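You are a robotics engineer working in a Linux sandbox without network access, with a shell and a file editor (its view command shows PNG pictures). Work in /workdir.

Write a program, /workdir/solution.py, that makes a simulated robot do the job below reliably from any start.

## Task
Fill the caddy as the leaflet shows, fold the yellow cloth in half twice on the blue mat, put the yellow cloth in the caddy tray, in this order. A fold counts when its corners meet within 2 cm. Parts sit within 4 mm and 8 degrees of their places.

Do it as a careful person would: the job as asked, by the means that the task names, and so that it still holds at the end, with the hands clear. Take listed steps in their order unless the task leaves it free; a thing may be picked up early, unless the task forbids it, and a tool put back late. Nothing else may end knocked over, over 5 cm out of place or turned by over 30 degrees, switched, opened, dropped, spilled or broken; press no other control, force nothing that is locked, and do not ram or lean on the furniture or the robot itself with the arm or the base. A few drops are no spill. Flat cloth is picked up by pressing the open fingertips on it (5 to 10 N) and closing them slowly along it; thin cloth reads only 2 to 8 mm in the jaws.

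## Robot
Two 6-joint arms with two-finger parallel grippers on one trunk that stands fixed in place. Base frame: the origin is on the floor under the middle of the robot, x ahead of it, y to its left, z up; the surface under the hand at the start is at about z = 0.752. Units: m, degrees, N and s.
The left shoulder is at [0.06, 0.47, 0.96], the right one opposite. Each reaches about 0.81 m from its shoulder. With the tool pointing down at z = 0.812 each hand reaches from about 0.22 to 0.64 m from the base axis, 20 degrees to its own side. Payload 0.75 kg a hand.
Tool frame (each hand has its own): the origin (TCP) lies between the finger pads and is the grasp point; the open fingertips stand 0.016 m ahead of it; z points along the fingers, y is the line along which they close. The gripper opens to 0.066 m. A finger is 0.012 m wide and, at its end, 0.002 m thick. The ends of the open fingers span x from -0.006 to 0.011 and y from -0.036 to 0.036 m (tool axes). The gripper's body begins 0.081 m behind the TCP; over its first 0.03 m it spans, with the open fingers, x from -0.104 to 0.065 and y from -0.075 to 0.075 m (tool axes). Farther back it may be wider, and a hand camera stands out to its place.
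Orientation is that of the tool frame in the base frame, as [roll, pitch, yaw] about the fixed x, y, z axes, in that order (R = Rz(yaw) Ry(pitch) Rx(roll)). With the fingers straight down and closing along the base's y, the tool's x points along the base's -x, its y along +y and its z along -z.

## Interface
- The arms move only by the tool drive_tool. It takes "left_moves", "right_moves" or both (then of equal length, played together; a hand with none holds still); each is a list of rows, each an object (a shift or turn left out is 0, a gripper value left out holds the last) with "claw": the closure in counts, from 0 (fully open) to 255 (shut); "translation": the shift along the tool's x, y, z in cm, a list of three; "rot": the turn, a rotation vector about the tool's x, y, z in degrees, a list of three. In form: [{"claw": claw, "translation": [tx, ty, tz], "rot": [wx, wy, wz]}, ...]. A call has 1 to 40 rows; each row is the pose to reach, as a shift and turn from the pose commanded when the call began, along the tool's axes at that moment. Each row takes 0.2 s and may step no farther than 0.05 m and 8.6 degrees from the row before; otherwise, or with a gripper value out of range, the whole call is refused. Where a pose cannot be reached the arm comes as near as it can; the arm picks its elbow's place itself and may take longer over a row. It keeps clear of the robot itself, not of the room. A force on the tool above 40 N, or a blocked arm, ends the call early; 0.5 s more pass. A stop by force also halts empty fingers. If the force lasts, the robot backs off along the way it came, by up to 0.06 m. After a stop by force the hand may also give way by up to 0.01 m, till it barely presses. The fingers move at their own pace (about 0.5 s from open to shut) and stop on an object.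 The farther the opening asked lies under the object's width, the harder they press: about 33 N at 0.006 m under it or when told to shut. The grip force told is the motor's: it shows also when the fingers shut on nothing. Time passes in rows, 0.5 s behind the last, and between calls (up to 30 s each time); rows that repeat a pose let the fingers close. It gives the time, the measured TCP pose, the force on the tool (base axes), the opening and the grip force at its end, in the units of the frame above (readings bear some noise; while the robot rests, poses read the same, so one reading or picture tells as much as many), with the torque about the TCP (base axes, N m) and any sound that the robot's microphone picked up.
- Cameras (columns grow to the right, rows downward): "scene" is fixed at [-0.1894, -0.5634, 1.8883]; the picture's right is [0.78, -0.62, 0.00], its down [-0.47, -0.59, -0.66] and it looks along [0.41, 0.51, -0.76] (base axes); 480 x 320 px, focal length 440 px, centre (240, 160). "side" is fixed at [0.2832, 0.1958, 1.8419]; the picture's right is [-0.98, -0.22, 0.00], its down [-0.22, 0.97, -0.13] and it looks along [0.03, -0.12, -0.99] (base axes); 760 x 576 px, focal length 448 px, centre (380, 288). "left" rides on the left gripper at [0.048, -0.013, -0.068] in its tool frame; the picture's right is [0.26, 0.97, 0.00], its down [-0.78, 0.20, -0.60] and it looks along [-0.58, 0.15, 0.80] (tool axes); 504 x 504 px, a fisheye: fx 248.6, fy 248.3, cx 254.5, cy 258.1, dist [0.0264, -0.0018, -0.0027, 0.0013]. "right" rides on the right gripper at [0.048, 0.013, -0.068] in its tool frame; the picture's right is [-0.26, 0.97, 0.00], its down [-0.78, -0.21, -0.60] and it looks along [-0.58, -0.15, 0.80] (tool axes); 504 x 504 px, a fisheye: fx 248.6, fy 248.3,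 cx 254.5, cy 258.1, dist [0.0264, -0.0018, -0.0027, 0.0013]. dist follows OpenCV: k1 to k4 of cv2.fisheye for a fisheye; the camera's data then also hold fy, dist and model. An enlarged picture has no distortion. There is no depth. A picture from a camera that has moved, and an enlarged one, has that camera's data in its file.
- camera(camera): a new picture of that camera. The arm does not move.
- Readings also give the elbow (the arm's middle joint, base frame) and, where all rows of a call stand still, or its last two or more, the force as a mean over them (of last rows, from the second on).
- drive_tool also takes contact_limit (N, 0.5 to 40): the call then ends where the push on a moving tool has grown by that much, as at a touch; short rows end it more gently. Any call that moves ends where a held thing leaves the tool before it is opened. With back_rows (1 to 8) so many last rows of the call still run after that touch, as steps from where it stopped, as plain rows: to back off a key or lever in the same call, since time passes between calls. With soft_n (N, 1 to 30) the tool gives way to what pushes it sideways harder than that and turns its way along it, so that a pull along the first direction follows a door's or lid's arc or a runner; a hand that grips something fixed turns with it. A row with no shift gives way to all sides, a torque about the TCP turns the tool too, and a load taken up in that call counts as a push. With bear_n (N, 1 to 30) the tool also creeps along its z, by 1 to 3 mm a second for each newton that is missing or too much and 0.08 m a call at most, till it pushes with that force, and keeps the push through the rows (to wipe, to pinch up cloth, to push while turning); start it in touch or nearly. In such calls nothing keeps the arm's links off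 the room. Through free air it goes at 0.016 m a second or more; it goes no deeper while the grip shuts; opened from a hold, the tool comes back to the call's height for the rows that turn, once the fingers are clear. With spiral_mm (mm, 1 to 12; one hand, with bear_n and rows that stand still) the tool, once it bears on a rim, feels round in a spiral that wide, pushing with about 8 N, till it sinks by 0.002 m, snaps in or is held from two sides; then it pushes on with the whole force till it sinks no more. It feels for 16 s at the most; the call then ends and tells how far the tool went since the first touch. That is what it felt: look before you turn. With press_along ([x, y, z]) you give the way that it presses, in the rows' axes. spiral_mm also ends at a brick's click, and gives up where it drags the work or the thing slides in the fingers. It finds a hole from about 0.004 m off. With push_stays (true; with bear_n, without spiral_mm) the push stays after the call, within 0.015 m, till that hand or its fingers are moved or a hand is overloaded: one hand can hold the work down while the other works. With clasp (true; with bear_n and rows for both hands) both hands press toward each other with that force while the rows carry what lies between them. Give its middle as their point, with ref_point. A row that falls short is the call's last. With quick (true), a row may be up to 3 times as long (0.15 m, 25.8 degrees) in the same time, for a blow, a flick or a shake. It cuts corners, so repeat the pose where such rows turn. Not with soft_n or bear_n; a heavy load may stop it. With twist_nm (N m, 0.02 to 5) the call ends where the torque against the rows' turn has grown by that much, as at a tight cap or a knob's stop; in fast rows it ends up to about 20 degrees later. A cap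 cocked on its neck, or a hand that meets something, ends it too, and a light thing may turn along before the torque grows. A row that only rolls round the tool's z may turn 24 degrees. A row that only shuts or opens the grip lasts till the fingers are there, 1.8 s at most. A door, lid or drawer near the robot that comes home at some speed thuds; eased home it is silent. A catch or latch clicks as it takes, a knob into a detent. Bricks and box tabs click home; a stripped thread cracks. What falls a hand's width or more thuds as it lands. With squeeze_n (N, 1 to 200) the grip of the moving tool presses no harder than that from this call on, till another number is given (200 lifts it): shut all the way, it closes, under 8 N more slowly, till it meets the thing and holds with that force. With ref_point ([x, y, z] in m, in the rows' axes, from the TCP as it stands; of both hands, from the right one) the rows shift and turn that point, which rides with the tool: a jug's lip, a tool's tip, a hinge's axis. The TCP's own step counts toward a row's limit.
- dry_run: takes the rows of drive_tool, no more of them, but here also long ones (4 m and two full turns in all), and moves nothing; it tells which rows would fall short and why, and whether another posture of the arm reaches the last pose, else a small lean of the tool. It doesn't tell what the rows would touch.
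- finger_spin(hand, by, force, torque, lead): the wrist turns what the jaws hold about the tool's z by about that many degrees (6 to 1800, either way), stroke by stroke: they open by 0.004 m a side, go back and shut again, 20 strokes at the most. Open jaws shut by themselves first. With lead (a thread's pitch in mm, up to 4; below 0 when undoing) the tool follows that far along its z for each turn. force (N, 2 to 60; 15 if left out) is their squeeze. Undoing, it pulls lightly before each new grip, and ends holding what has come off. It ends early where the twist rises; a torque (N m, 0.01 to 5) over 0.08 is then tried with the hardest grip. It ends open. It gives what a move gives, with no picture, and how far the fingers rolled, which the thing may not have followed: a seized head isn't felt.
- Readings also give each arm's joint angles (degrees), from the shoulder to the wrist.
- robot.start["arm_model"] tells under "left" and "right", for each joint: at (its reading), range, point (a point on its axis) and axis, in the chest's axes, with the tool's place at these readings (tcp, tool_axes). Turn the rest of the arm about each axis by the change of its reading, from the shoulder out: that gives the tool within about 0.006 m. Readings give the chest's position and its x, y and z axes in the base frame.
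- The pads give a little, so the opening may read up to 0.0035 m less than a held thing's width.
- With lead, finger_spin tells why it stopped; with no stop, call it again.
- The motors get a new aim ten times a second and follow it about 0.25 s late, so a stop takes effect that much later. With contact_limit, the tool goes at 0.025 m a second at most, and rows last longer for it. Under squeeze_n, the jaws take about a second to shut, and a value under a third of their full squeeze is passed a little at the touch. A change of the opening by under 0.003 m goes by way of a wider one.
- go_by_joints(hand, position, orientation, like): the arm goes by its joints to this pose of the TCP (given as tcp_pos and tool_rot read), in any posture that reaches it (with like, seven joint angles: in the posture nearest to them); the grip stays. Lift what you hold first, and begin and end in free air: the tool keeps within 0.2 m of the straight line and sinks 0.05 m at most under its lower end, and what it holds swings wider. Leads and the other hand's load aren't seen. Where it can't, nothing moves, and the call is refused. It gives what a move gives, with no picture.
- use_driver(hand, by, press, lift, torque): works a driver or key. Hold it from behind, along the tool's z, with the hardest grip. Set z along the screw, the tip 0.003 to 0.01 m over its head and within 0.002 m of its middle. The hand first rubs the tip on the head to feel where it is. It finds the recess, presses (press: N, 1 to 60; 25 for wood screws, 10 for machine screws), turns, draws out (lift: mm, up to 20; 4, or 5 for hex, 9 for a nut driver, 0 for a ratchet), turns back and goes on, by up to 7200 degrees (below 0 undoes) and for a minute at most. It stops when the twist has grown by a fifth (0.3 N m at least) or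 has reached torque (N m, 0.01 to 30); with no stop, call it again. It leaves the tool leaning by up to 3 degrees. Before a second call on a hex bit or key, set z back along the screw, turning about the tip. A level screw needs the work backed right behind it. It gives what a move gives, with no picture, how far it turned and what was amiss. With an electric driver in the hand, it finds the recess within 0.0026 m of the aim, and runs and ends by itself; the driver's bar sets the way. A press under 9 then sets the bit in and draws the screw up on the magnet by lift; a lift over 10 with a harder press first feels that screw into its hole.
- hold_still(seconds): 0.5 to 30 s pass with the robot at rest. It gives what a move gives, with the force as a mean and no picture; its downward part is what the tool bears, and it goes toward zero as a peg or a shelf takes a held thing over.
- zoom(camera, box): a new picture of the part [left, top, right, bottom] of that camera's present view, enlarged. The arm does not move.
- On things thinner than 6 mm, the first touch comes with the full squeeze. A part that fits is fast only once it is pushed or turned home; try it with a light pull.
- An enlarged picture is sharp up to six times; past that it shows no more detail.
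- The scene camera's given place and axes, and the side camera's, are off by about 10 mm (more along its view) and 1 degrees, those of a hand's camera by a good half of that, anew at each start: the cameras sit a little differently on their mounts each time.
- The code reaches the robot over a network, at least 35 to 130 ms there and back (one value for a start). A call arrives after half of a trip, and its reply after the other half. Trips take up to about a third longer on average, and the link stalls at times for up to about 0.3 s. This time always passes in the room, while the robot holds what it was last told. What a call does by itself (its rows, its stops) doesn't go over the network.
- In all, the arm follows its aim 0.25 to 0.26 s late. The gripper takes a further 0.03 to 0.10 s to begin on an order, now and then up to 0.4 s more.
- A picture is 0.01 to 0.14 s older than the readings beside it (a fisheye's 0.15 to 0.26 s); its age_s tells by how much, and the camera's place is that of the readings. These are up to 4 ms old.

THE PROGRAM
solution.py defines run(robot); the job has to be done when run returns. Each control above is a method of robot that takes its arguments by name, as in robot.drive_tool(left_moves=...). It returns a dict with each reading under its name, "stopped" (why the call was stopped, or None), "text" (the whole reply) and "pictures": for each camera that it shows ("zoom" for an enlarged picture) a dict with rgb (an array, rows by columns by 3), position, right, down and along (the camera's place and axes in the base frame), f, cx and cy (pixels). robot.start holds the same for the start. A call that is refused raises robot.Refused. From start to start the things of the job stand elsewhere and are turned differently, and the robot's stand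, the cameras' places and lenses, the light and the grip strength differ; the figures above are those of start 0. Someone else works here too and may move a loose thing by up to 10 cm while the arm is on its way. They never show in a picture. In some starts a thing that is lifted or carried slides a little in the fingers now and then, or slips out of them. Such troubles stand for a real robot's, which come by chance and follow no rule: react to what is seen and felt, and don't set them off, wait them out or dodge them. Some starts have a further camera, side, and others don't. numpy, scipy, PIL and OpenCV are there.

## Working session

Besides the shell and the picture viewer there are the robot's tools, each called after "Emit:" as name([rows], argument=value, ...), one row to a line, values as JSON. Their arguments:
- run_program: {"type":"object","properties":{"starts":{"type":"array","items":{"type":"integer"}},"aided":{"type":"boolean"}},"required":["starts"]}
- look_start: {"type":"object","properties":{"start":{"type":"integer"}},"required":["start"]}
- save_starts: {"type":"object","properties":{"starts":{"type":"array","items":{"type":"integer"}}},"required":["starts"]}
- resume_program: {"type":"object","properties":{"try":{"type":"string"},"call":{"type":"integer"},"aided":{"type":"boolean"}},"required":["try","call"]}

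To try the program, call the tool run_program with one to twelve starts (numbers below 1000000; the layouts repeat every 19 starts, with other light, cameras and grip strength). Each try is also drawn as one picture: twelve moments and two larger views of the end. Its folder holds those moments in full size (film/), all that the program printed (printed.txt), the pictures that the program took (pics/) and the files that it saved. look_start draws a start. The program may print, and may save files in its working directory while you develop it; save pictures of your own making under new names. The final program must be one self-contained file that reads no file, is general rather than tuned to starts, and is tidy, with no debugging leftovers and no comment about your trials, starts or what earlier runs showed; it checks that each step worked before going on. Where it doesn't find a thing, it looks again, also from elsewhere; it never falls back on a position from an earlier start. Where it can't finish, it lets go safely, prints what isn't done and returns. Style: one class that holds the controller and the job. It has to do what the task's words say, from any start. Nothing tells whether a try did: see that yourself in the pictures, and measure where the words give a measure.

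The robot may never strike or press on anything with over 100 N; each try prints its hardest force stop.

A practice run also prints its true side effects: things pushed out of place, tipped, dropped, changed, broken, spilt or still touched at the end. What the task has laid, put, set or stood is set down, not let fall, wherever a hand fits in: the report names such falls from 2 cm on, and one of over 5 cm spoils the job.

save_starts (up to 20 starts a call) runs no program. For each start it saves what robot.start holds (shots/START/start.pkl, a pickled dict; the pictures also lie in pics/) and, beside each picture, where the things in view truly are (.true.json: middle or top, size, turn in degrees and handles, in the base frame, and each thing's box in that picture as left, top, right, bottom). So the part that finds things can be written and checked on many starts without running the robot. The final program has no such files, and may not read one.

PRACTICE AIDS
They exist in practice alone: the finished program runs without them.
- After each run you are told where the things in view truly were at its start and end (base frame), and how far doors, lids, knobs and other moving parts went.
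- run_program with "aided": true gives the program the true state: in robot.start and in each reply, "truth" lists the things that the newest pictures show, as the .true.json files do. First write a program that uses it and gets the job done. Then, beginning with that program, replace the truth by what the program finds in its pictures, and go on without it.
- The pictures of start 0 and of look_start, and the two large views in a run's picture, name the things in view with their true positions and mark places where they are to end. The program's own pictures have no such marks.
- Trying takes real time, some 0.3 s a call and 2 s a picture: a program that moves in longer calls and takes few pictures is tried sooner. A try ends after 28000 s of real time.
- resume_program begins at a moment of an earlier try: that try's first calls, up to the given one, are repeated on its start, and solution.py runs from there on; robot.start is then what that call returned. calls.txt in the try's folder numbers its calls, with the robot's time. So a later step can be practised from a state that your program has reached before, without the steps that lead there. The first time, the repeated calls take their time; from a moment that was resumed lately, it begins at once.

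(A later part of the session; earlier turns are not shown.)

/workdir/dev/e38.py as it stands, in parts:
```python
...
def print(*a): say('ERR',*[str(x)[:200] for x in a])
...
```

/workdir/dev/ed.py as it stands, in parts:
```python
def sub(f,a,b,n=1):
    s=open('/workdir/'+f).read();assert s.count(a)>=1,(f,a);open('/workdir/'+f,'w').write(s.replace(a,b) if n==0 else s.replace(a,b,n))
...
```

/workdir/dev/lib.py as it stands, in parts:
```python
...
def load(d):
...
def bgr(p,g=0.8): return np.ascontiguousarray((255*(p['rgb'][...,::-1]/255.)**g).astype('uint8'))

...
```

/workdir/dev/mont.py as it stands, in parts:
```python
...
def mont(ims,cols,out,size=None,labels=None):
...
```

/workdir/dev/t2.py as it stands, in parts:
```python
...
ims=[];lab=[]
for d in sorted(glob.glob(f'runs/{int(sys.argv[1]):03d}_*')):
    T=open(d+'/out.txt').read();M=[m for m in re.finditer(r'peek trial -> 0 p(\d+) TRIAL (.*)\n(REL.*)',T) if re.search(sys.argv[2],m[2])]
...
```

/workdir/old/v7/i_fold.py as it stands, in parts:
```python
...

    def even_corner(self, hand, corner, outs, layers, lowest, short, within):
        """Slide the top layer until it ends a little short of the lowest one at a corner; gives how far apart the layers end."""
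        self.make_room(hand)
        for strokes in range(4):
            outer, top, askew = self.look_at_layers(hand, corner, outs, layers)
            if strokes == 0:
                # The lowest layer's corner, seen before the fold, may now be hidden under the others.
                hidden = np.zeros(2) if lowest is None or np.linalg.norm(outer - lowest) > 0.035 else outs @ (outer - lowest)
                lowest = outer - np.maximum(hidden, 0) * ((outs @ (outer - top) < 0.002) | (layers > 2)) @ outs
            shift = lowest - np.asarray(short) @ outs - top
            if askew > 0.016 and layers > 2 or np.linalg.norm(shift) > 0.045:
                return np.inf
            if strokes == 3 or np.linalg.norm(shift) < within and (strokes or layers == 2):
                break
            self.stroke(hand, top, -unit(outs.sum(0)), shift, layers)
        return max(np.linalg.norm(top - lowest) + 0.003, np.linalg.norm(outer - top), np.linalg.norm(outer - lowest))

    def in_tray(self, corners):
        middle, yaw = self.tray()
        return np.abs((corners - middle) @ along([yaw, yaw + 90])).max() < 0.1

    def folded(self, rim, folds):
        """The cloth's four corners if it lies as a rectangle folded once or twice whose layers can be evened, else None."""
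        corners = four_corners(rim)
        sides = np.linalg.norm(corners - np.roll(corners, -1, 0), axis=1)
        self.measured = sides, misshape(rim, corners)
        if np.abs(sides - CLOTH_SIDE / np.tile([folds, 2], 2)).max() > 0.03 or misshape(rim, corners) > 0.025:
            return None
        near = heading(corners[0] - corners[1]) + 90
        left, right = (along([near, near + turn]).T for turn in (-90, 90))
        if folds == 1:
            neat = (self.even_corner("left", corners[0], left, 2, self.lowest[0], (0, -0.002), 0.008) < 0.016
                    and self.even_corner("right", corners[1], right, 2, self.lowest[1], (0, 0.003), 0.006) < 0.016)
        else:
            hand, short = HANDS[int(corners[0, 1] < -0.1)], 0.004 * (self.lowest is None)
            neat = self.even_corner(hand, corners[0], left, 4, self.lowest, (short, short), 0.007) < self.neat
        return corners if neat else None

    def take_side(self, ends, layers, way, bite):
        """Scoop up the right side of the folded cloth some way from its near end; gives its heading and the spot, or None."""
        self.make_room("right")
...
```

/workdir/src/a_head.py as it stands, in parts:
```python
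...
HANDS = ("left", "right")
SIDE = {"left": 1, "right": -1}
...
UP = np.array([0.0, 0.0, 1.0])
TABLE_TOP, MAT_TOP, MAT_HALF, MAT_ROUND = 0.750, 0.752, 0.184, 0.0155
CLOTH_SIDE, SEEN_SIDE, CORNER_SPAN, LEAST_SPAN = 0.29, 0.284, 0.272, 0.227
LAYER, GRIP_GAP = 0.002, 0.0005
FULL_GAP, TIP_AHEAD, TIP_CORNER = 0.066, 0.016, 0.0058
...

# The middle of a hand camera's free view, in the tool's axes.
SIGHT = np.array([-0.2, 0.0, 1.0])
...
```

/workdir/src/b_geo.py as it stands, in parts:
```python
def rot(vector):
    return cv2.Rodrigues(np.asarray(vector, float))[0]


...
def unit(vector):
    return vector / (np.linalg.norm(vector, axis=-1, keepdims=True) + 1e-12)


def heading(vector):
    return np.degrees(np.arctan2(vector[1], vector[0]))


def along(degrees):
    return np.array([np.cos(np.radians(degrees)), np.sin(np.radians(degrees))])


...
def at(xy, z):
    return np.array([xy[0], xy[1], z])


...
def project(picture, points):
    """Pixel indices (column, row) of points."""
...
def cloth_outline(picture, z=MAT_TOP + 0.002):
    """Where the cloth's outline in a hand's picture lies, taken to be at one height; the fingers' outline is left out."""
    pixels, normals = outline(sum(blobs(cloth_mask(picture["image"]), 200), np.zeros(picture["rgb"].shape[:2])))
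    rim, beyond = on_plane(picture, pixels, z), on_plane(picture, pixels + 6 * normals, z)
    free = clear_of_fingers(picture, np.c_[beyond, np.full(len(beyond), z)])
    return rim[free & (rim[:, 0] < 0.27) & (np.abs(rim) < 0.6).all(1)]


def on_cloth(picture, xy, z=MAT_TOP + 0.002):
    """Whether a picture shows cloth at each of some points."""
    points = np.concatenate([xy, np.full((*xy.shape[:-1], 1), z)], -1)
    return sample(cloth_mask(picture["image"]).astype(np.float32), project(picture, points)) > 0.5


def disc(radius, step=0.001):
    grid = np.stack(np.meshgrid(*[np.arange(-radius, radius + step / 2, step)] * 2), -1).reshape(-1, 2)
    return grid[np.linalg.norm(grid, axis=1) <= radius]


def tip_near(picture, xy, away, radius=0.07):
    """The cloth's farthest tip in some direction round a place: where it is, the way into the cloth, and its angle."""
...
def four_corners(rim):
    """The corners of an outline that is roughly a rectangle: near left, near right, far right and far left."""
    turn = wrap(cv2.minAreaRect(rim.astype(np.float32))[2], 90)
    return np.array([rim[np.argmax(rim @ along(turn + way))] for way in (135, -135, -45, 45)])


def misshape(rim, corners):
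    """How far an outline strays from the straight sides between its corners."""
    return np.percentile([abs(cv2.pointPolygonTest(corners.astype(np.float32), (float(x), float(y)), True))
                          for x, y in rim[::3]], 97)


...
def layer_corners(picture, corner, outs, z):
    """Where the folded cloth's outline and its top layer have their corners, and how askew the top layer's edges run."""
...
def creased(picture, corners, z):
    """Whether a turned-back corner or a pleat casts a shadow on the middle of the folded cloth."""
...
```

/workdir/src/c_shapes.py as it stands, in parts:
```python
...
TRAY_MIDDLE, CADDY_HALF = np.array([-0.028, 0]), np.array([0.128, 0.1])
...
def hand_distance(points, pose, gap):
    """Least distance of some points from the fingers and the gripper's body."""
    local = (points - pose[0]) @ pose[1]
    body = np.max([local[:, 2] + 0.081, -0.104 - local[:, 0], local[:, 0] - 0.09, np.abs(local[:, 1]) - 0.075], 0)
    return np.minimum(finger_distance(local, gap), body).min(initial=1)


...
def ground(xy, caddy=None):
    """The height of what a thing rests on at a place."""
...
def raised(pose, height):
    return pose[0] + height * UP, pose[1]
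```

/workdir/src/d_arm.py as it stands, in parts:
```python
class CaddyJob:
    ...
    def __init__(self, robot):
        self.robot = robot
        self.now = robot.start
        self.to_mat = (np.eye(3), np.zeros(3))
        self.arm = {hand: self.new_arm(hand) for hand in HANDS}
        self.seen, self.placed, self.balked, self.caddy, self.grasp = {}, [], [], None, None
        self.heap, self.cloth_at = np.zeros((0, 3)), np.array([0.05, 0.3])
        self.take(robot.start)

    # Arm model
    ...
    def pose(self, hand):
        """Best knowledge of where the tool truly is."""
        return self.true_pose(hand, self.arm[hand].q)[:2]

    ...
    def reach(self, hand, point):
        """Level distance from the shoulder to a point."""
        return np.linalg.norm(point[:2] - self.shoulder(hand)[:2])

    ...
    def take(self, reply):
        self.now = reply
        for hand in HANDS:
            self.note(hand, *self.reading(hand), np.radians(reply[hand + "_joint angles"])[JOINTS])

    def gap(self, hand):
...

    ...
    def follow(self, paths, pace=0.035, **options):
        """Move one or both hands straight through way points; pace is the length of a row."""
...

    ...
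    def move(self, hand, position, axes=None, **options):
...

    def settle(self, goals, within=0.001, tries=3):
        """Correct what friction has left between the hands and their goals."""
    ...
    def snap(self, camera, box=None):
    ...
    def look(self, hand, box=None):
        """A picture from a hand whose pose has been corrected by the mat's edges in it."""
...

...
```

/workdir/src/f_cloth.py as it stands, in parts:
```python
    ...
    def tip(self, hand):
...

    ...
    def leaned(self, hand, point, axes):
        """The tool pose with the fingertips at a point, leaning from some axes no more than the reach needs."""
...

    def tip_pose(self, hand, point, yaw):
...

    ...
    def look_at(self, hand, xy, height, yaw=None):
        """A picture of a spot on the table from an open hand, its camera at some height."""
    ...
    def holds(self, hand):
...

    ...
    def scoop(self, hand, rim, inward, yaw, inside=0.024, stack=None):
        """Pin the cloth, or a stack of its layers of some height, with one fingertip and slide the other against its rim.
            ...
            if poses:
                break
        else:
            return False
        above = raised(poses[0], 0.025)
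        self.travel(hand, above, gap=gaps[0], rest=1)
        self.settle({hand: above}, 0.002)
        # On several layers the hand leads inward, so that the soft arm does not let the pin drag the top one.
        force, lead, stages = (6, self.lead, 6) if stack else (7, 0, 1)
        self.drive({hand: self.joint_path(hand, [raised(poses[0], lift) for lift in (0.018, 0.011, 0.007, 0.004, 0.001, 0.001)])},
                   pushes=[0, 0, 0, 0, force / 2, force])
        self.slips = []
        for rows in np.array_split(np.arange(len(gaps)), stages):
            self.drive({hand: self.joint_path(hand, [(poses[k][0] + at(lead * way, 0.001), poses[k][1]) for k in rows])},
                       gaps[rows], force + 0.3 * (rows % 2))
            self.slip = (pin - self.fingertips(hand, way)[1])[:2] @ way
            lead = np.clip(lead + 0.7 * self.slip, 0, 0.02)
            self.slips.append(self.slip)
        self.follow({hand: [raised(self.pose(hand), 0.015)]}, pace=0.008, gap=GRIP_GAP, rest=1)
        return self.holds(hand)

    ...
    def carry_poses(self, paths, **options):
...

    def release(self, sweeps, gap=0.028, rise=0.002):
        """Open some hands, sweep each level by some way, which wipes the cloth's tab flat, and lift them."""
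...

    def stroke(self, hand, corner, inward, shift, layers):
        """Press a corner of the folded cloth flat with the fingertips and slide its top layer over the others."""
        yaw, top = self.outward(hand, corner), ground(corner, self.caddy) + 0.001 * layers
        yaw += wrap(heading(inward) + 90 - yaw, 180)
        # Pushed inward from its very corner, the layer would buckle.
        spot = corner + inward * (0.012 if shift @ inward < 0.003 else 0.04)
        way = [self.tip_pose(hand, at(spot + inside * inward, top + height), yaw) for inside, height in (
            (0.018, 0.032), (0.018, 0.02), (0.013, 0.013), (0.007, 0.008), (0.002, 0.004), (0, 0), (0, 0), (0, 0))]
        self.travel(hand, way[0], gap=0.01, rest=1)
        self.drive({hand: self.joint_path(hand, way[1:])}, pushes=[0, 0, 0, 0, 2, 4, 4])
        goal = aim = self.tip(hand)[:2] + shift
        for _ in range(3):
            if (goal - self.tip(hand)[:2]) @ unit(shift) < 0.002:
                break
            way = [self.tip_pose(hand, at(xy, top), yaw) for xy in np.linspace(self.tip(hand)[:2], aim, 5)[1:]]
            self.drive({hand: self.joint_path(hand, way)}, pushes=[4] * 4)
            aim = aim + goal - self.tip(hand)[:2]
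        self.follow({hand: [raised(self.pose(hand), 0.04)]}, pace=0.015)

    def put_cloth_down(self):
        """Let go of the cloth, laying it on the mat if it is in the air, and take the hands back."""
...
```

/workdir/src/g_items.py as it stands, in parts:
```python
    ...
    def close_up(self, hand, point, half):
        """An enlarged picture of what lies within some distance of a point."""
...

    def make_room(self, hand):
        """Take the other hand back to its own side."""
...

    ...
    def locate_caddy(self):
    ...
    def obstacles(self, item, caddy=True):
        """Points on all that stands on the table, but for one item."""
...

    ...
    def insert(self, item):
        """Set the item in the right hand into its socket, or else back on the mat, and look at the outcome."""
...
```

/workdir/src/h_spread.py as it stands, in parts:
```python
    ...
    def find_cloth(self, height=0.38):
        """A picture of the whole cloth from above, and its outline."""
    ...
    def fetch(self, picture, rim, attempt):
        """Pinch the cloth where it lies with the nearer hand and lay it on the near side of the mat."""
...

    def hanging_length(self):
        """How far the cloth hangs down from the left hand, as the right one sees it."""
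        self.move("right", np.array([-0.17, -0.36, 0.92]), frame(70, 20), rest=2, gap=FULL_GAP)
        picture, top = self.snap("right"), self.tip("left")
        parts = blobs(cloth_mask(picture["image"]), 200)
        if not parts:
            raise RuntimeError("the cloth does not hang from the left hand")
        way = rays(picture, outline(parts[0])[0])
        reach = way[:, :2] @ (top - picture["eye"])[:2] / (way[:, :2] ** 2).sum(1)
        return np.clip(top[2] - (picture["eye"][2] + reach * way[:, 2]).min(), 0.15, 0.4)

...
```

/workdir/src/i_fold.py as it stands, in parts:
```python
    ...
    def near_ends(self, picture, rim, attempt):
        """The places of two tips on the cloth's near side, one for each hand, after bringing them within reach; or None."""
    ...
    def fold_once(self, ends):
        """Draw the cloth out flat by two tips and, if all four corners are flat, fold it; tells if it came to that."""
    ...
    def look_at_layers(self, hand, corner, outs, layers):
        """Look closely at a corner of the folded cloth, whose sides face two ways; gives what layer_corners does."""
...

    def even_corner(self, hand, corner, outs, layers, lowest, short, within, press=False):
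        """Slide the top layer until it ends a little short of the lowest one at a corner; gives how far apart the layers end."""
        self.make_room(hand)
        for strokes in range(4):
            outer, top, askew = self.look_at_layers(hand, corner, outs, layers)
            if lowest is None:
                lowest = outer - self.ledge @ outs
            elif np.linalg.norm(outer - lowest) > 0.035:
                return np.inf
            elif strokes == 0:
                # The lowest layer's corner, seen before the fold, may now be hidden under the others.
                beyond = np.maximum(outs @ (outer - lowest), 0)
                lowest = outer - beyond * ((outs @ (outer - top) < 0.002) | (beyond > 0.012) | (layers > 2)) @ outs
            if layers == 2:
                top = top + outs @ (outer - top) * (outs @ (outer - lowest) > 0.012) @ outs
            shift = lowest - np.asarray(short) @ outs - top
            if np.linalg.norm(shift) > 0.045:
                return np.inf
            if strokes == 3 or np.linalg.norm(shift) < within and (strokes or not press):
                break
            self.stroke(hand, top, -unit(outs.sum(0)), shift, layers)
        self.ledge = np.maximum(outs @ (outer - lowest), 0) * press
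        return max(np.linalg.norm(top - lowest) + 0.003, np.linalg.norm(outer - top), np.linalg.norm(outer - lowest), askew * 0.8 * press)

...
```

View /workdir/v/a.png

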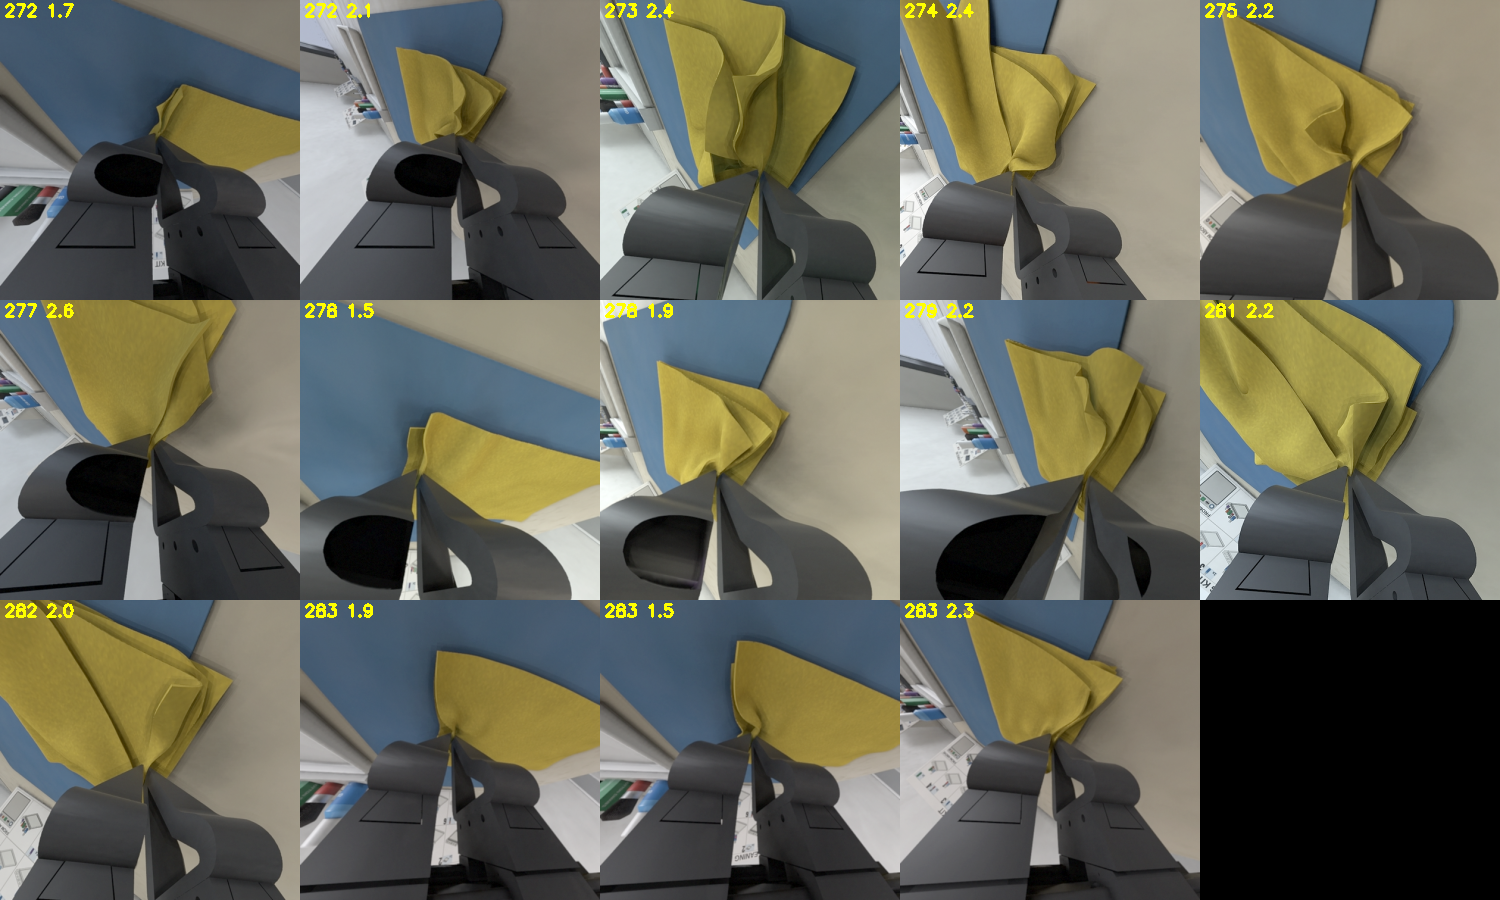

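```bash
cd /workdir; ls -l --time-style=full-iso runs/048_start276/{ck_filled.pkl,out.txt} runs/048_start279/{ck_filled.pkl,out.txt}| cut -c30-; sed -n '/518.. fold_once/,$p' runs/048_start276/out.txt | grep -v look | cut -c1-170 | head -40; for n in 274 275; do echo == $n; grep -v look runs/048_start$n/out.txt | grep -B7 -A3 "would meet" | cut -c1-170; done; grep -B8 -A5 "ERR" runs/048_start279/out.txt | grep -v look| cut -c1-170
```

```text
139 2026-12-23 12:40:14.947979654 +0000 runs/048_start276/ck_filled.pkl
307 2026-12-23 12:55:39.655517034 +0000 runs/048_start276/out.txt
877 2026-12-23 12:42:35.180115903 +0000 runs/048_start279/ck_filled.pkl
008 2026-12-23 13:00:21.023504398 +0000 runs/048_start279/out.txt
 518.6 fold_once -> (False, [([-107, 166], 170), ([-153, -92], 101)], 'held', [105, 94], [0.5, 2.3]) p12
  cloth fold_once [[-134, 164, 753], [-140, -102, 775], [1, -126, 756], [-8, 152, 755]] d [267, 320, 127, 144, 287, 278] 0.71 0.775
 538.4 scoop left -> (True, [-137.0, -106.0], 47, 'tilt', 2, 0.0022, 18.5, 'slip', [6], (0.024,)) p14
 545.5 hanging_length -> 305 p15
 566.9 scoop right -> (True, [-27.0, -165.0], 86, 'tilt', 12, 0.0019, 21.2, 'slip', [4], (0.024,)) p17
 574.9 stretch -> (280, 280) p17
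 607.6 scoop left -> (True, [-37.0, -32.0], 8, 'tilt', 1, 0.0018, 18.4, 'slip', [6], (0.024,)) p20
  cloth draw_out [[-164, 133, 775], [46, 197, 758], [-45, 147, 767], [-17, -92, 753]] d [220, 120, 270, 104, 296, 241] 0.45 0.803
  cloth spread [[-164, 133, 775], [46, 197, 758], [-45, 147, 767], [-17, -92, 753]] d [220, 120, 270, 104, 296, 241] 0.45 0.803
 636.1 scoop left -> (True, [-165.0, 129.0], -27, 'tilt', 1, 0.0021, 21.9, 'slip', [4], (0.024,)) p23
 653.2 scoop right -> (True, [-58.0, -67.0], 47, 'tilt', 16, 0.0015, 33.2, 'slip', [7], (0.024,)) p24
   stopped 654.6 stopped in row 4 (right hand): the force on the tool passed its limit at 40 N (the reading
ERR the cloth slipped or caught
  cloth put_cloth_down [[-183, 115, 778], [53, 195, 757], [-49, 145, 768], [-35, -80, 788]] d [250, 138, 245, 114, 290, 226] 0.44 0.794
 684.0 scoop left -> (True, [-171.0, 73.0], 26, 'tilt', 2, 0.0023, 4.1, 'slip', [9], (0.024,)) p26
   stopped 686.4 stopped in row 9 (left hand): the held thing left the tool; the commanded pose is now the 
ERR the cloth slipped or caught
  cloth put_cloth_down [[-77, 35, 765], [4, 199, 752], [-113, 134, 763], [-39, -74, 780]] d [183, 105, 116, 134, 278, 221] 0.38 0.792
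 710.2 scoop left -> (True, [-143.0, 133.0], -34, 'tilt', 2, 0.002, 32.3, 'slip', [2], (0.024,)) p28
 729.1 scoop right -> (True, [-59.0, -50.0], 71, 'tilt', 18, 0.0017, 6.6, 'slip', [8], (0.024,)) p30
   stopped 731.1 stopped in row 7 (right hand): the held thing left the tool; the commanded pose is now the
ERR the cloth slipped or caught
  cloth put_cloth_down [[-77, 64, 792], [-61, 103, 763], [-24, 30, 800], [-22, -26, 777]] d [51, 64, 106, 90, 136, 61] 0.17 0.806
 767.0 scoop left -> (True, [-58.0, 100.0], -57, 'tilt', 1, 0.0017, 14.5, 'slip', [7], (0.024,)) p32
ERR the cloth slipped or caught
   stopped 774.8 stopped in row 7 (left hand): the force on the tool passed its limit at 40 N (the readings
  cloth put_cloth_down [[-69, -181, 753], [-128, -209, 755], [-198, -183, 751], [-100, -63, 753]] d [65, 129, 122, 75, 149, 155] 0.23 0.81
Traceback (most recent call last):
  File "solution.py", line 1901, in run
    try: j = Dbg.begin(robot, globals().get('CK')); experiment(j)
                                                    ~~~~~~~~~~^^^
  File "solution.py", line 2007, in experiment
    variants(j);cl(j,tag='start');j.fold_and_stow();j.park(*HANDS);rel(j,'end')
                                  ~~~~~~~~~~~~~~~^^
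  File "solution.py", line 1821, in fold_and_stow
    picture, rim = self.find_cloth(0.3 if folds else 0.38)
                   ~~~~~~~~~~~~~~~^^^^^^^^^^^^^^^^^^^^^^^^
  File "solution.py", line 2013, in fc
    if j.now['time_s']-j.t0>(640 if a and a[0]<0.35 else 400): raise TimeoutError
                                                               ^^^^^^^^^^^^^^^^^^
== 274
 641.7 scoop right -> (True, [-114.0, -72.0], 76, 'tilt', 2, 0.0026, 15.5, 'slip', [2], (0.024,)) p31
 649.7 stretch -> (297, 294) p31
 686.0 scoop left -> (True, [-15.0, -46.0], 1, 'tilt', 12, 0.0028, 6.9, 'slip', [3], (0.024,)) p34
  cloth draw_out [[-11, 131, 754], [70, 181, 768], [-15, 24, 753], [-149, 73, 765]] d [96, 107, 150, 179, 244, 143] 0.33 0.803
  cloth spread [[-11, 131, 754], [70, 181, 768], [-15, 24, 753], [-149, 73, 765]] d [96, 107, 150, 179, 244, 143] 0.33 0.803
 716.8 scoop left -> (True, [-171.0, 133.0], -21, 'tilt', 2, 0.0087, 16.7, 'slip', [2], (0.024,)) p37
 726.6 scoop right -> (False, [-192.0, 111.0], 67, 'tilt', 20, 0.0659, 0.1, 'slip', [2], (0.024,)) p39
ERR the hands would meet
  cloth put_cloth_down [[-74, 70, 753], [-34, 176, 757], [-103, 13, 754], [-50, -5, 768]] d [113, 64, 80, 177, 182, 58] 0.28 0.814
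 761.6 scoop left -> (False, [5.0, 32.0], 157, 'tilt', 2, 0.0, 0.1, 'slip', [2], (0.024,)) p42
 778.6 scoop left -> (True, [-23.0, 16.0], 157, 'tilt', 2, 0.0017, 22.8, 'slip', [1], (0.028,)) p43
== 275
 715.1 scoop left -> (False, [-127.0, 109.0], 44, 'tilt', 3, 0.0002, 16.1, 'slip', [4], (0.035,)) p31
 723.9 scoop left -> (True, [-80.0, 152.0], 53, 'tilt', 2, 0.0024, 5.2, 'slip', [12], (0.035,)) p31
 733.4 fetch -> None p31
 749.5 scoop left -> (True, [-11.0, 50.0], -156, 'tilt', 2, 0.0034, 20.3, 'slip', [6], (0.024,)) p33
 756.8 hanging_length -> 150 p34
  cloth spread [[-149, -96, 763], [-112, -21, 753], [-57, -83, 753], [-38, -33, 758]] d [84, 94, 128, 83, 75, 54] 0.27 0.809
 785.4 scoop left -> (True, [-106.0, 87.0], -62, 'tilt', 2, 0.0035, 9.2, 'slip', [2], (0.024,)) p36
ERR the hands would meet
  cloth put_cloth_down [[-157, -6, 762], [-120, 26, 753], [-57, 36, 753], [-46, 85, 765]] d [50, 109, 144, 64, 95, 52] 0.19 0.816
 831.5 scoop left -> (True, [-154.0, -7.0], 13, 'tilt', 2, 0.0021, 20.1, 'slip', [0], (0.024,)) p39
 838.8 hanging_length -> 323 p40
 234.0 check_grasp right swab box -> sc 1.09 gap 24.2 foot [-0.7  0.3 63.7] tilt [ 0.1 -0.3] err [-0.1  1.9 -1.4] T1 p31
 241.2 enter_socket swab box -> (True, [-0.4, 0.1, -0.8]) p31
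 245.5 let_go right swab box -> [62.1, -316.5, 753.2] p31
 245.5 in_socket swab box -> True p32
 245.5 insert swab box -> (True, 0.59, [62.4, -316.9, 754.0]) p32
 245.5 next_step lens pen -> ('left', [-140.0, -40.0, 752.0], 'from', [-76.0, 369.0, 750.0], 'up') p32
 260.4 pick left lens pen -> (True, [-76.0, 366.0, 816.0], -15, [-0.7, 0.0, 65.8], 0.0188) p34
 265.3 check_grasp left lens pen -> sc 0.87 gap 18.8 foot [-31.   -0.   72.3] tilt [23.8  0. ] err [  7.  -10.3 -10.7] T0 p35
ERR the left hand cannot reach [-0.14  -0.04   0.837]
 269.4 check_grasp left lens pen -> sc 1.01 gap 18.8 foot [-30.4  -0.   70.7] tilt [23.9 -0. ] err [  6.3  -4.9 -13. ] T25 p36
 277.0 let_go left lens pen -> [-139.4, 139.8, 750.1] p36
 279.6 give_up_item left lens pen -> None p36
 279.6 next_step lens pen -> ('left', [-140.0, -40.0, 752.0], 'from', [-140.0, 140.0, 752.0], 'up') p36
 285.2 pick left lens pen -> (False, [-117.0, 121.0, 912.0], -47, None, 0.0657) p39
```

```bash
cd /workdir; sed -n '/^def layer_edges/,/^def layer_corners/p' src/b_geo.py; cat > dev/d5.py <<'EOF'
from lib import *
import re
ims=[];lab=[]
for d in sorted(glob.glob(f'runs/{int(sys.argv[1]):03d}_*')):
    if len(sys.argv)>2 and d[-3:] not in sys.argv[2:]: continue
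    T=open(d+'/out.txt').read();M=list(re.finditer(r'shots raw -> 0 p(\d+)',T))
    if not M: continue
    j=load(d)
    for m in M:
        p=j.pics[int(m[1])];C=p['corners'];c=C[0,:2];g=np.linspace(0.045,-0.065,330);X,Y=np.meshgrid(-g,g,indexing='ij');P=np.dstack([c[0]+X[::-1]*1,c[1]+Y,np.full(X.shape,C[0,2]+0.006)])
        uv=project(p,P).astype(np.float32);im=cv2.remap(bgr(p,0.7),uv[...,0],uv[...,1],cv2.INTER_LINEAR)
        f=lambda q:(int((0.045-(q[1]-c[1]))*3000),int((0.065-(q[0]-c[0]))*3000))
        for k,q in enumerate(C): cv2.putText(im,str(k+1),(f(q)[0]-4,f(q)[1]+4),0,0.45,(0,0,255),1)
        for name,col in(('outer',(255,0,0)),('top',(0,160,0))):
            if name in p: cv2.circle(im,f(p[name]),4,col,1)
        ims.append(im);lab.append('%s %s'%(d[-3:],(C[0,:2]*1000).round().astype(int)))
mont(ims,6,'v/a.png',size=(260,260),labels=lab)
EOF
python3 dev/d5.py 48
```

```text
def layer_edges(picture, corner, out, back, z):
    """Along one side of the folded cloth: distances from a corner, and how far out the outline and the top layer's edge lie there."""
    way, across = np.arange(-0.01, 0.07, 0.0005), np.arange(-0.045, 0.025, 0.0004)
    xy = corner + way[:, None, None] * back + across[:, None] * out
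    image = sample(picture["image"], project(picture, np.dstack([xy, np.full(xy.shape[:2], z)])))
    cloth, light = cloth_mask(image), ndimage.gaussian_filter(np.log(image[..., :2].sum(2) + 5), (2.5, 0.5))
    fall = np.roll(light, 2, 1) - np.roll(light, -2, 1)
    shadow = (fall > 0.11) & (fall >= np.roll(fall, -1, 1)) & np.roll(cloth, 7, 1) & np.roll(cloth, 1, 1) & (across > across[8])
    rim = np.where(cloth.any(1), len(across) - 1 - np.argmax(cloth[:, ::-1], 1), 0)
    return way, across[[rim, np.minimum(np.where(shadow.any(1), np.argmax(shadow, 1), rim), rim)]]


def layer_corners(picture, corner, outs, z):
```

View /workdir/v/a.png

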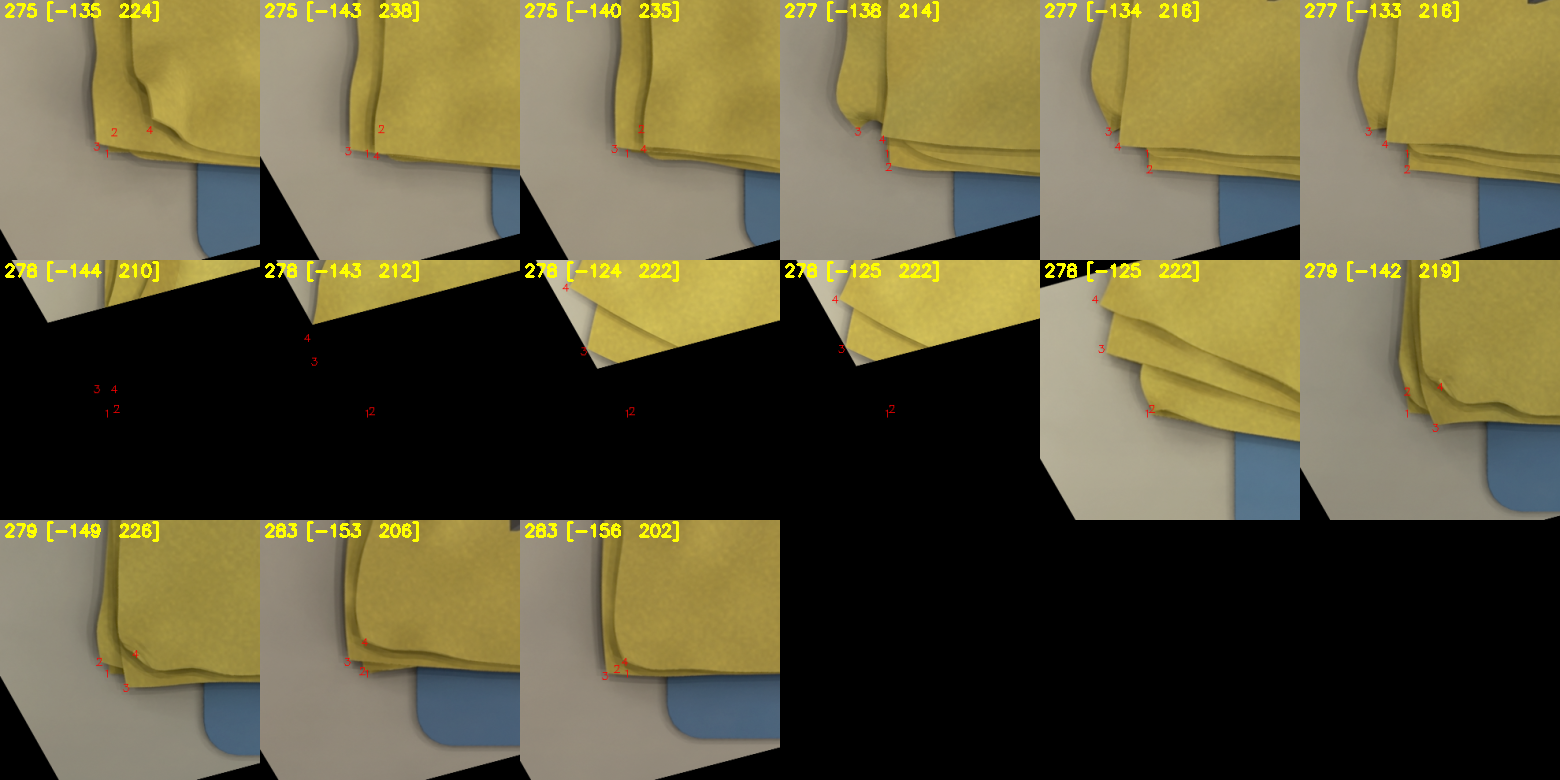

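```bash
cd /workdir; mkdir -p old/v11; cp src/*.py old/v11/; sed -n '/^def four_corners/,/^def layer_edges/p;/^def on_cloth/,/^def /p' src/b_geo.py; cat > /tmp/e.py <<'EOF'
import sys;sys.path.insert(0,'dev')
from ed import sub
s=open('src/i_fold.py').read()
a=s.index("    def even_corner(")
s=s[:a]+'''    def even_corner(self, hand, corner, outs, layers, lowest, short, within):
        """Slide the top layer until it ends a little short of the lowest one at a corner; gives how far apart the layers end."""
        self.make_room(hand)
        square = layers == 4
        for strokes in range(5):
            outer, top, askew = self.look_at_layers(hand, corner, outs, layers)
            if lowest is None:
                lowest = outer - self.ledge @ outs
            elif np.linalg.norm(outer - lowest) > 0.035:
                return np.inf
            elif strokes == 0:
                # The lowest layer's corner, seen before the fold, may now be hidden under the others.
                beyond = np.maximum(outs @ (outer - lowest), 0)
                lowest = outer - beyond * ((outs @ (outer - top) < 0.002) | (beyond > 0.012) | square) @ outs
            if not square:
                top = top + outs @ (outer - top) * (outs @ (outer - lowest) > 0.012) @ outs
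            shift = lowest - np.asarray(short) @ outs - top
            if np.linalg.norm(shift) > 0.055:
                return np.inf
            if strokes == 4 or np.linalg.norm(shift) < within + 0.001 * strokes and (strokes or not square):
                break
            self.stroke(hand, top, -unit(outs.sum(0)), shift, layers)
        self.ledge = np.maximum(outs @ (outer - lowest), 0) * square
        return max(np.linalg.norm(top - lowest) + 0.003, np.linalg.norm(outer - top), np.linalg.norm(outer - lowest),
                   0.7 * askew * square)

    def even_strip(self, corners):
        """Even the layers at both ends of the cloth that is folded once; gives its corners if they then meet, else None."""
        left, right = facing(corners)[:2]
        neat = (self.even_corner("left", corners[0], left, 2, self.lowest[0], (0, -0.003), 0.008) < 0.017
                and self.even_corner("right", corners[1], right, 2, self.lowest[1], (0, 0.006), 0.006) < 0.018)
        return corners if neat else None

    def even_square(self, corners):
        """Even the layers of the cloth that is folded twice; gives its corners if they then meet and it lies flat, else None."""
        hand, (near, _, _, far) = HANDS[int(corners[0, 1] < -0.1)], facing(corners)
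        for _ in range(2):
            if self.even_corner(hand, corners[0], near, 4, self.lowest, (0.003, 0.004), 0.006) > 0.018:
                break
            picture, rim = self.find_cloth(0.3)
            corners, z = four_corners(rim), ground(rim.mean(0), self.caddy) + 0.005
            picture = self.close_up(picture["camera"], at(rim.mean(0), MAT_TOP), 0.11)
            outer, top, _ = layer_corners(picture, corners[3], far, z)
            self.measured = creased(picture, corners, z), outer - top
            if np.linalg.norm(outer - top) < 0.02:
                return None if creased(picture, corners, z) else corners
            self.stroke(hand, top - 0.02 * far[0], -far[1], (far[1] @ (outer - top) - 0.004) * far[1], 4)
        return None

    def find_side(self, hand, ends, side):
        """A close picture of the folded cloth's left or right side, with the near and the far end of that side."""
        self.make_room(hand)
        yaw, picture = heading(ends[1] - ends[0]), self.look_at(hand, ends.mean(0), 0.2, 0)
        return picture, *(tip_near(picture, xy, along(yaw + SIDE[side] * turn), 0.06).xy for xy, turn in zip(ends, (135, 45)))

    def take_side(self, hand, ends, way, bite, stack):
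        """Scoop up the right side of the folded cloth some way from its near end; gives that end and the side's heading."""
        picture, near, far = self.find_side(hand, ends, "right")
        yaw = heading(far - near)
        spot, out = near + way * along(yaw), along(yaw - 90)
        rim = (cloth_outline(picture) - spot) @ np.array([along(yaw), out]).T
        spot = spot + out * rim[(np.abs(rim) < [0.008, 0.03]).all(1), 1].max(initial=-0.01)
        if not self.scoop(hand, spot, -out, yaw, bite, stack):
            raise RuntimeError("the side of the folded cloth could not be taken")
        return near, yaw

    def turning_path(self, end, last):
        """The left hand's poses that turn the strip's end over to a place and heading, the wrist leading."""
        start, first, path = self.tip("left")[:2], self.yaw("left"), []
        tilt = np.degrees(np.arcsin(self.pose("left")[1][:2, 2] @ along(first)))
        for share, height, lean, most in TURN_OVER:
            yaw = first + share * (last - first)
            path.append(self.leaned("left", at(start + share * (end - start), MAT_TOP + height),
                                    rot(np.radians(-lean) * at(along(yaw), 0)) @ frame(yaw, min(tilt, most))))
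        return path

    def fold_again(self, corners):
        """Lay the strip's right end on its left one, unless a layer stays behind; tells if it did."""
        way, bite, stack = self.grips[self.regrips % len(self.grips)]
        self.regrips += 1
        _, near, far = self.find_side("left", corners[[0, 3]], "left")
        corner, first = self.take_side("left", corners[1:3], way, bite, stack)
        last, back, both = heading(far - near), [raised(self.pose("left"), -0.01)], 0.0018 < self.gap("left") < 0.0065
        onward = along(last + 90)
        path = self.turning_path(near + (way - 0.004) * along(last) - (bite - 0.004) * onward, last)
        if both:
            self.carry_poses({"left": path[:2]}, pace=0.02)
            bared = corner + 0.02 * along(first) + 0.017 * along(first + 90) + disc(0.018, 0.004)
            both, back = on_cloth(self.look_from_right(), bared).mean() < 0.15, path[:1] + back
        if not both:
            self.follow({"left": back}, pace=0.015)
            self.release({"left": -0.03 * onward}, 0.024, 0)
            return False
        self.carry_poses({"left": path[2:-1]}, pace=0.02, rest=2)
        self.look("left")
        self.carry_poses({"left": path[-1:]}, pace=0.01, rest=1)
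        self.settle({"left": path[-1]}, 0.002, 2)
        self.release({"left": bite * onward}, 0.014, 0.001)
        self.cloth_at, self.lowest = (near + far) / 2 - CLOTH_SIDE / 4 * onward, near + 0.002 * along(last + 135)
        return True

    def draw_folded(self, hand, corners, middle, last, stations=()):
        """Draw the folded cloth by its closed side to a place and heading, by way of stations: how far beyond it and how high."""
        bite, onward, self.lowest = self.stow_bite, along(last - 90), None
        first = self.take_side(hand, corners[1:3], CLOTH_SIDE / 4, bite, 0.006)[1]
        start, axes, tab = self.tip(hand), self.pose(hand)[1], bite - 0.008 - self.slip
        way = [(start + at(0.005 * along(first - 90), 0.008), axes)]
        way += [(at(middle + ahead * onward, z), rot(UP * np.radians(last - first)) @ axes)
                for ahead, z in (*stations, (0.07 - tab, 0.778), (0.08 - tab, 0.767))
                if ahead > min((start[:2] - middle) @ onward + 0.01, 0.01)]
        self.carry_poses({hand: [self.leaned(hand, *step) for step in way]}, pace=0.015, rest=1)
        self.release({hand: (tab + 0.008) * onward}, 0.024, 0.007)
        self.cloth_at = middle

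    def draw_in(self, corners):
        """Draw the folded cloth to the middle of the mat, where the right hand reaches it."""
        if self.lowest is not None:
            outs = facing(corners)[0]
            self.ledge = np.maximum(outs @ (self.look_at_layers("left", corners[0], outs, 4)[0] - self.lowest), 0)
        pull = 1.2 * (self.reach("right", corners[1:3].mean(0)) - 0.572) * along(-90)
        self.draw_folded("left", corners, corners.mean(0) + pull, heading(corners[2] - corners[1]))

    def tray(self):
        """The middle of the tray's floor and the caddy's heading."""
        origin, axes = self.caddy
        return origin[:2] + axes[:2, :2] @ TRAY_MIDDLE, heading(axes[:, 0])

    def in_tray(self, corners):
        middle, yaw = self.tray()
        return np.abs((corners - middle) @ along([yaw, yaw + 90])).max() < 0.1

    def stow(self, corners):
        """Draw the folded cloth over the tray's rim onto its floor."""
        self.locate_caddy()
        self.draw_folded("right", corners, *self.tray(), ((-0.165, 0.777), (-0.125, 0.805), (-0.06, 0.805), (0, 0.795)))

    def next_cloth_step(self, attempt):
        """Look at the cloth and do what it needs next; tells if it lies folded twice in the tray."""
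        picture, rim = self.find_cloth(0.3 if self.folds else 0.38)
        if not self.folds:
            ends = self.near_ends(picture, rim, attempt)
            self.folds, self.regrips = int(bool(ends) and self.fold_once(ends)), 0
            return False
        corners = folded_corners(rim, self.folds) if self.regrips < 7 else None
        if corners is not None and self.folds == 2 and self.reach("right", corners[1:3].mean(0)) > 0.6:
            self.draw_in(corners)
            return False
        if corners is not None:
            corners = self.even_strip(corners) if self.folds == 1 else self.even_square(corners)
        if corners is None:
            self.folds = 0
            self.fetch(picture, rim, attempt)
        elif self.folds == 1:
            self.folds += self.fold_again(corners)
        elif self.in_tray(corners):
            return True
        else:
            self.stow(corners)
        return False

    def fold_and_stow(self):
        """Work on the cloth step by step until it lies folded twice in the tray; a spoilt fold is opened and made anew."""
        end, attempt = self.now["time_s"] + CLOTH_SECONDS, 0
        while self.now["time_s"] < end + 400 * bool(self.folds):
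            try:
                if self.next_cloth_step(attempt):
                    return
            except (RuntimeError, self.robot.Refused) as trouble:
                print(trouble)
                self.poor_rounds += 1
                self.put_cloth_down()
            attempt += 1
        raise RuntimeError("the cloth does not lie folded twice in the tray")
'''
open('src/i_fold.py','w').write(s)
sub('src/h_spread.py','''    def hanging_length(self):
        """How far the cloth hangs down from the left hand, as the right one sees it."""
        self.move("right", np.array([-0.17, -0.36, 0.92]), frame(70, 20), rest=2, gap=FULL_GAP)
        picture, top = self.snap("right"), self.tip("left")
''','''    def look_from_right(self):
        """A picture from the right hand, low beside the mat, of what the left one holds."""
        self.move("right", np.array([-0.17, -0.36, 0.92]), frame(70, 20), rest=2, gap=FULL_GAP)
        return self.snap("right")

    def hanging_length(self):
        """How far the cloth hangs down from the left hand."""
        picture, top = self.look_from_right(), self.tip("left")
''')
sub('src/f_cloth.py','(6, self.lead, 6) if stack','(6, 1.1 * stack, 6) if stack')
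sub('src/f_cloth.py','lead + 0.7 * self.slip, 0, 0.02','lead + 0.6 * self.slip + self.bias, 0, 0.02')
sub('src/f_cloth.py','''        way = [self.tip_pose(hand, at(spot + inside * inward, top + height), yaw) for inside, height in (''','''        points = self.obstacles(None)
        for axes in (frame(yaw, tilt, 0) for tilt in range(0, 40, 4)):
            if hand_distance(points, (at(spot, top) - TIP_AHEAD * axes[:, 2], axes), 0.01) > 0.012:
                break
        way = [self.leaned(hand, at(spot + inside * inward, top + height), axes) for inside, height in (''')
sub('src/f_cloth.py','self.tip_pose(hand, at(xy, top), yaw) for xy','self.leaned(hand, at(xy, top), axes) for xy')
sub('src/a_head.py','''LAYER, GRIP_GAP =''','''CLOTH_SECONDS = 900
LAYER, GRIP_GAP =''')
sub('src/a_head.py','''# The middle of a hand camera's''','''# The second fold: share of the way, height, lean of the hand and its greatest forward tilt, with which
# the wrist does not yet come into line with the forearm.
TURN_OVER = ((0.1, 0.04, 30, 5), (0.3, 0.075, 55, 5), (0.5, 0.095, 65, 12), (0.75, 0.058, 58, 17),
             (0.9, 0.028, 48, 17), (1, 0.016, 42, 17))

# The middle of a hand camera's''')
sub('src/d_arm.py','''        self.take(robot.start)
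''','''        self.folds = self.poor_rounds = self.good_rounds = self.regrips = 0
        self.slip, self.lowest, self.ledge = 0.0, None, np.zeros(2)
        self.take(robot.start)
''')
sub('src/b_geo.py','''def layer_edges(''','''def folded_corners(rim, folds):
    """The corners of an outline if it is that of the cloth folded once or twice, else None."""
    corners = four_corners(rim)
    sides = np.linalg.norm(corners - np.roll(corners, -1, 0), axis=1)
    fits = np.abs(sides - CLOTH_SIDE / np.tile([folds, 2], 2)).max() < 0.032 and misshape(rim, corners) < 0.025
    return corners if fits else None


def facing(corners):
    """For each of the folded cloth's corners, the two ways that its sides face."""
    near = heading(corners[0] - corners[1]) + 90
    return [along([near + first, near + second]).T for first, second in ((0, -90), (0, 90), (180, 90), (180, -90))]


def layer_edges(''')
sub('src/b_geo.py','np.arange(-0.045, 0.025, 0.0004)','np.arange(-0.0498, 0.025, 0.0004)')
EOF
python3 /tmp/e.py; grep -n "def obstacles" -A14 src/g_items.py
```

```text
def on_cloth(picture, xy, z=MAT_TOP + 0.002):
    """Whether a picture shows cloth at each of some points."""
    points = np.concatenate([xy, np.full((*xy.shape[:-1], 1), z)], -1)
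    return sample(cloth_mask(picture["image"]).astype(np.float32), project(picture, points)) > 0.5


def disc(radius, step=0.001):
def four_corners(rim):
    """The corners of an outline that is roughly a rectangle: near left, near right, far right and far left."""
    turn = wrap(cv2.minAreaRect(rim.astype(np.float32))[2], 90)
    return np.array([rim[np.argmax(rim @ along(turn + way))] for way in (135, -135, -45, 45)])


def misshape(rim, corners):
    """How far an outline strays from the straight sides between its corners."""
    return np.percentile([abs(cv2.pointPolygonTest(corners.astype(np.float32), (float(x), float(y)), True))
                          for x, y in rim[::3]], 97)


def layer_edges(picture, corner, out, back, z):
67:    def obstacles(self, item, caddy=True):
68-        """Points on all that stands on the table, but for one item."""
69-        things = [(other, self.socket(other) if other in self.placed else self.seen.get(other.name))
70-                  for other in ITEMS if other is not item] + [(CADDY, self.caddy)] * caddy
71-        return np.concatenate([np.ones((1, 3))] + [pose[0] + shape.edges[::5, :3] @ pose[1].T
72-                                                   for shape, pose in things if pose is not None])
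73-
74-    # Planning how to hold an item
75-
76-    def reaches(self, hand, pose, reach=0.59):
77-        wrist = pose[0] - WRIST_BEHIND * pose[1][:, 2]
78-        if (np.linalg.norm(wrist - self.shoulder(hand)) > reach or np.linalg.norm((wrist - self.to_mat[1])[:2]) < TRUNK_ROOM
79-                or any(np.linalg.norm(wrist - spot) < 0.02 for spot in self.balked)):
80-            return False
81-        try:
```

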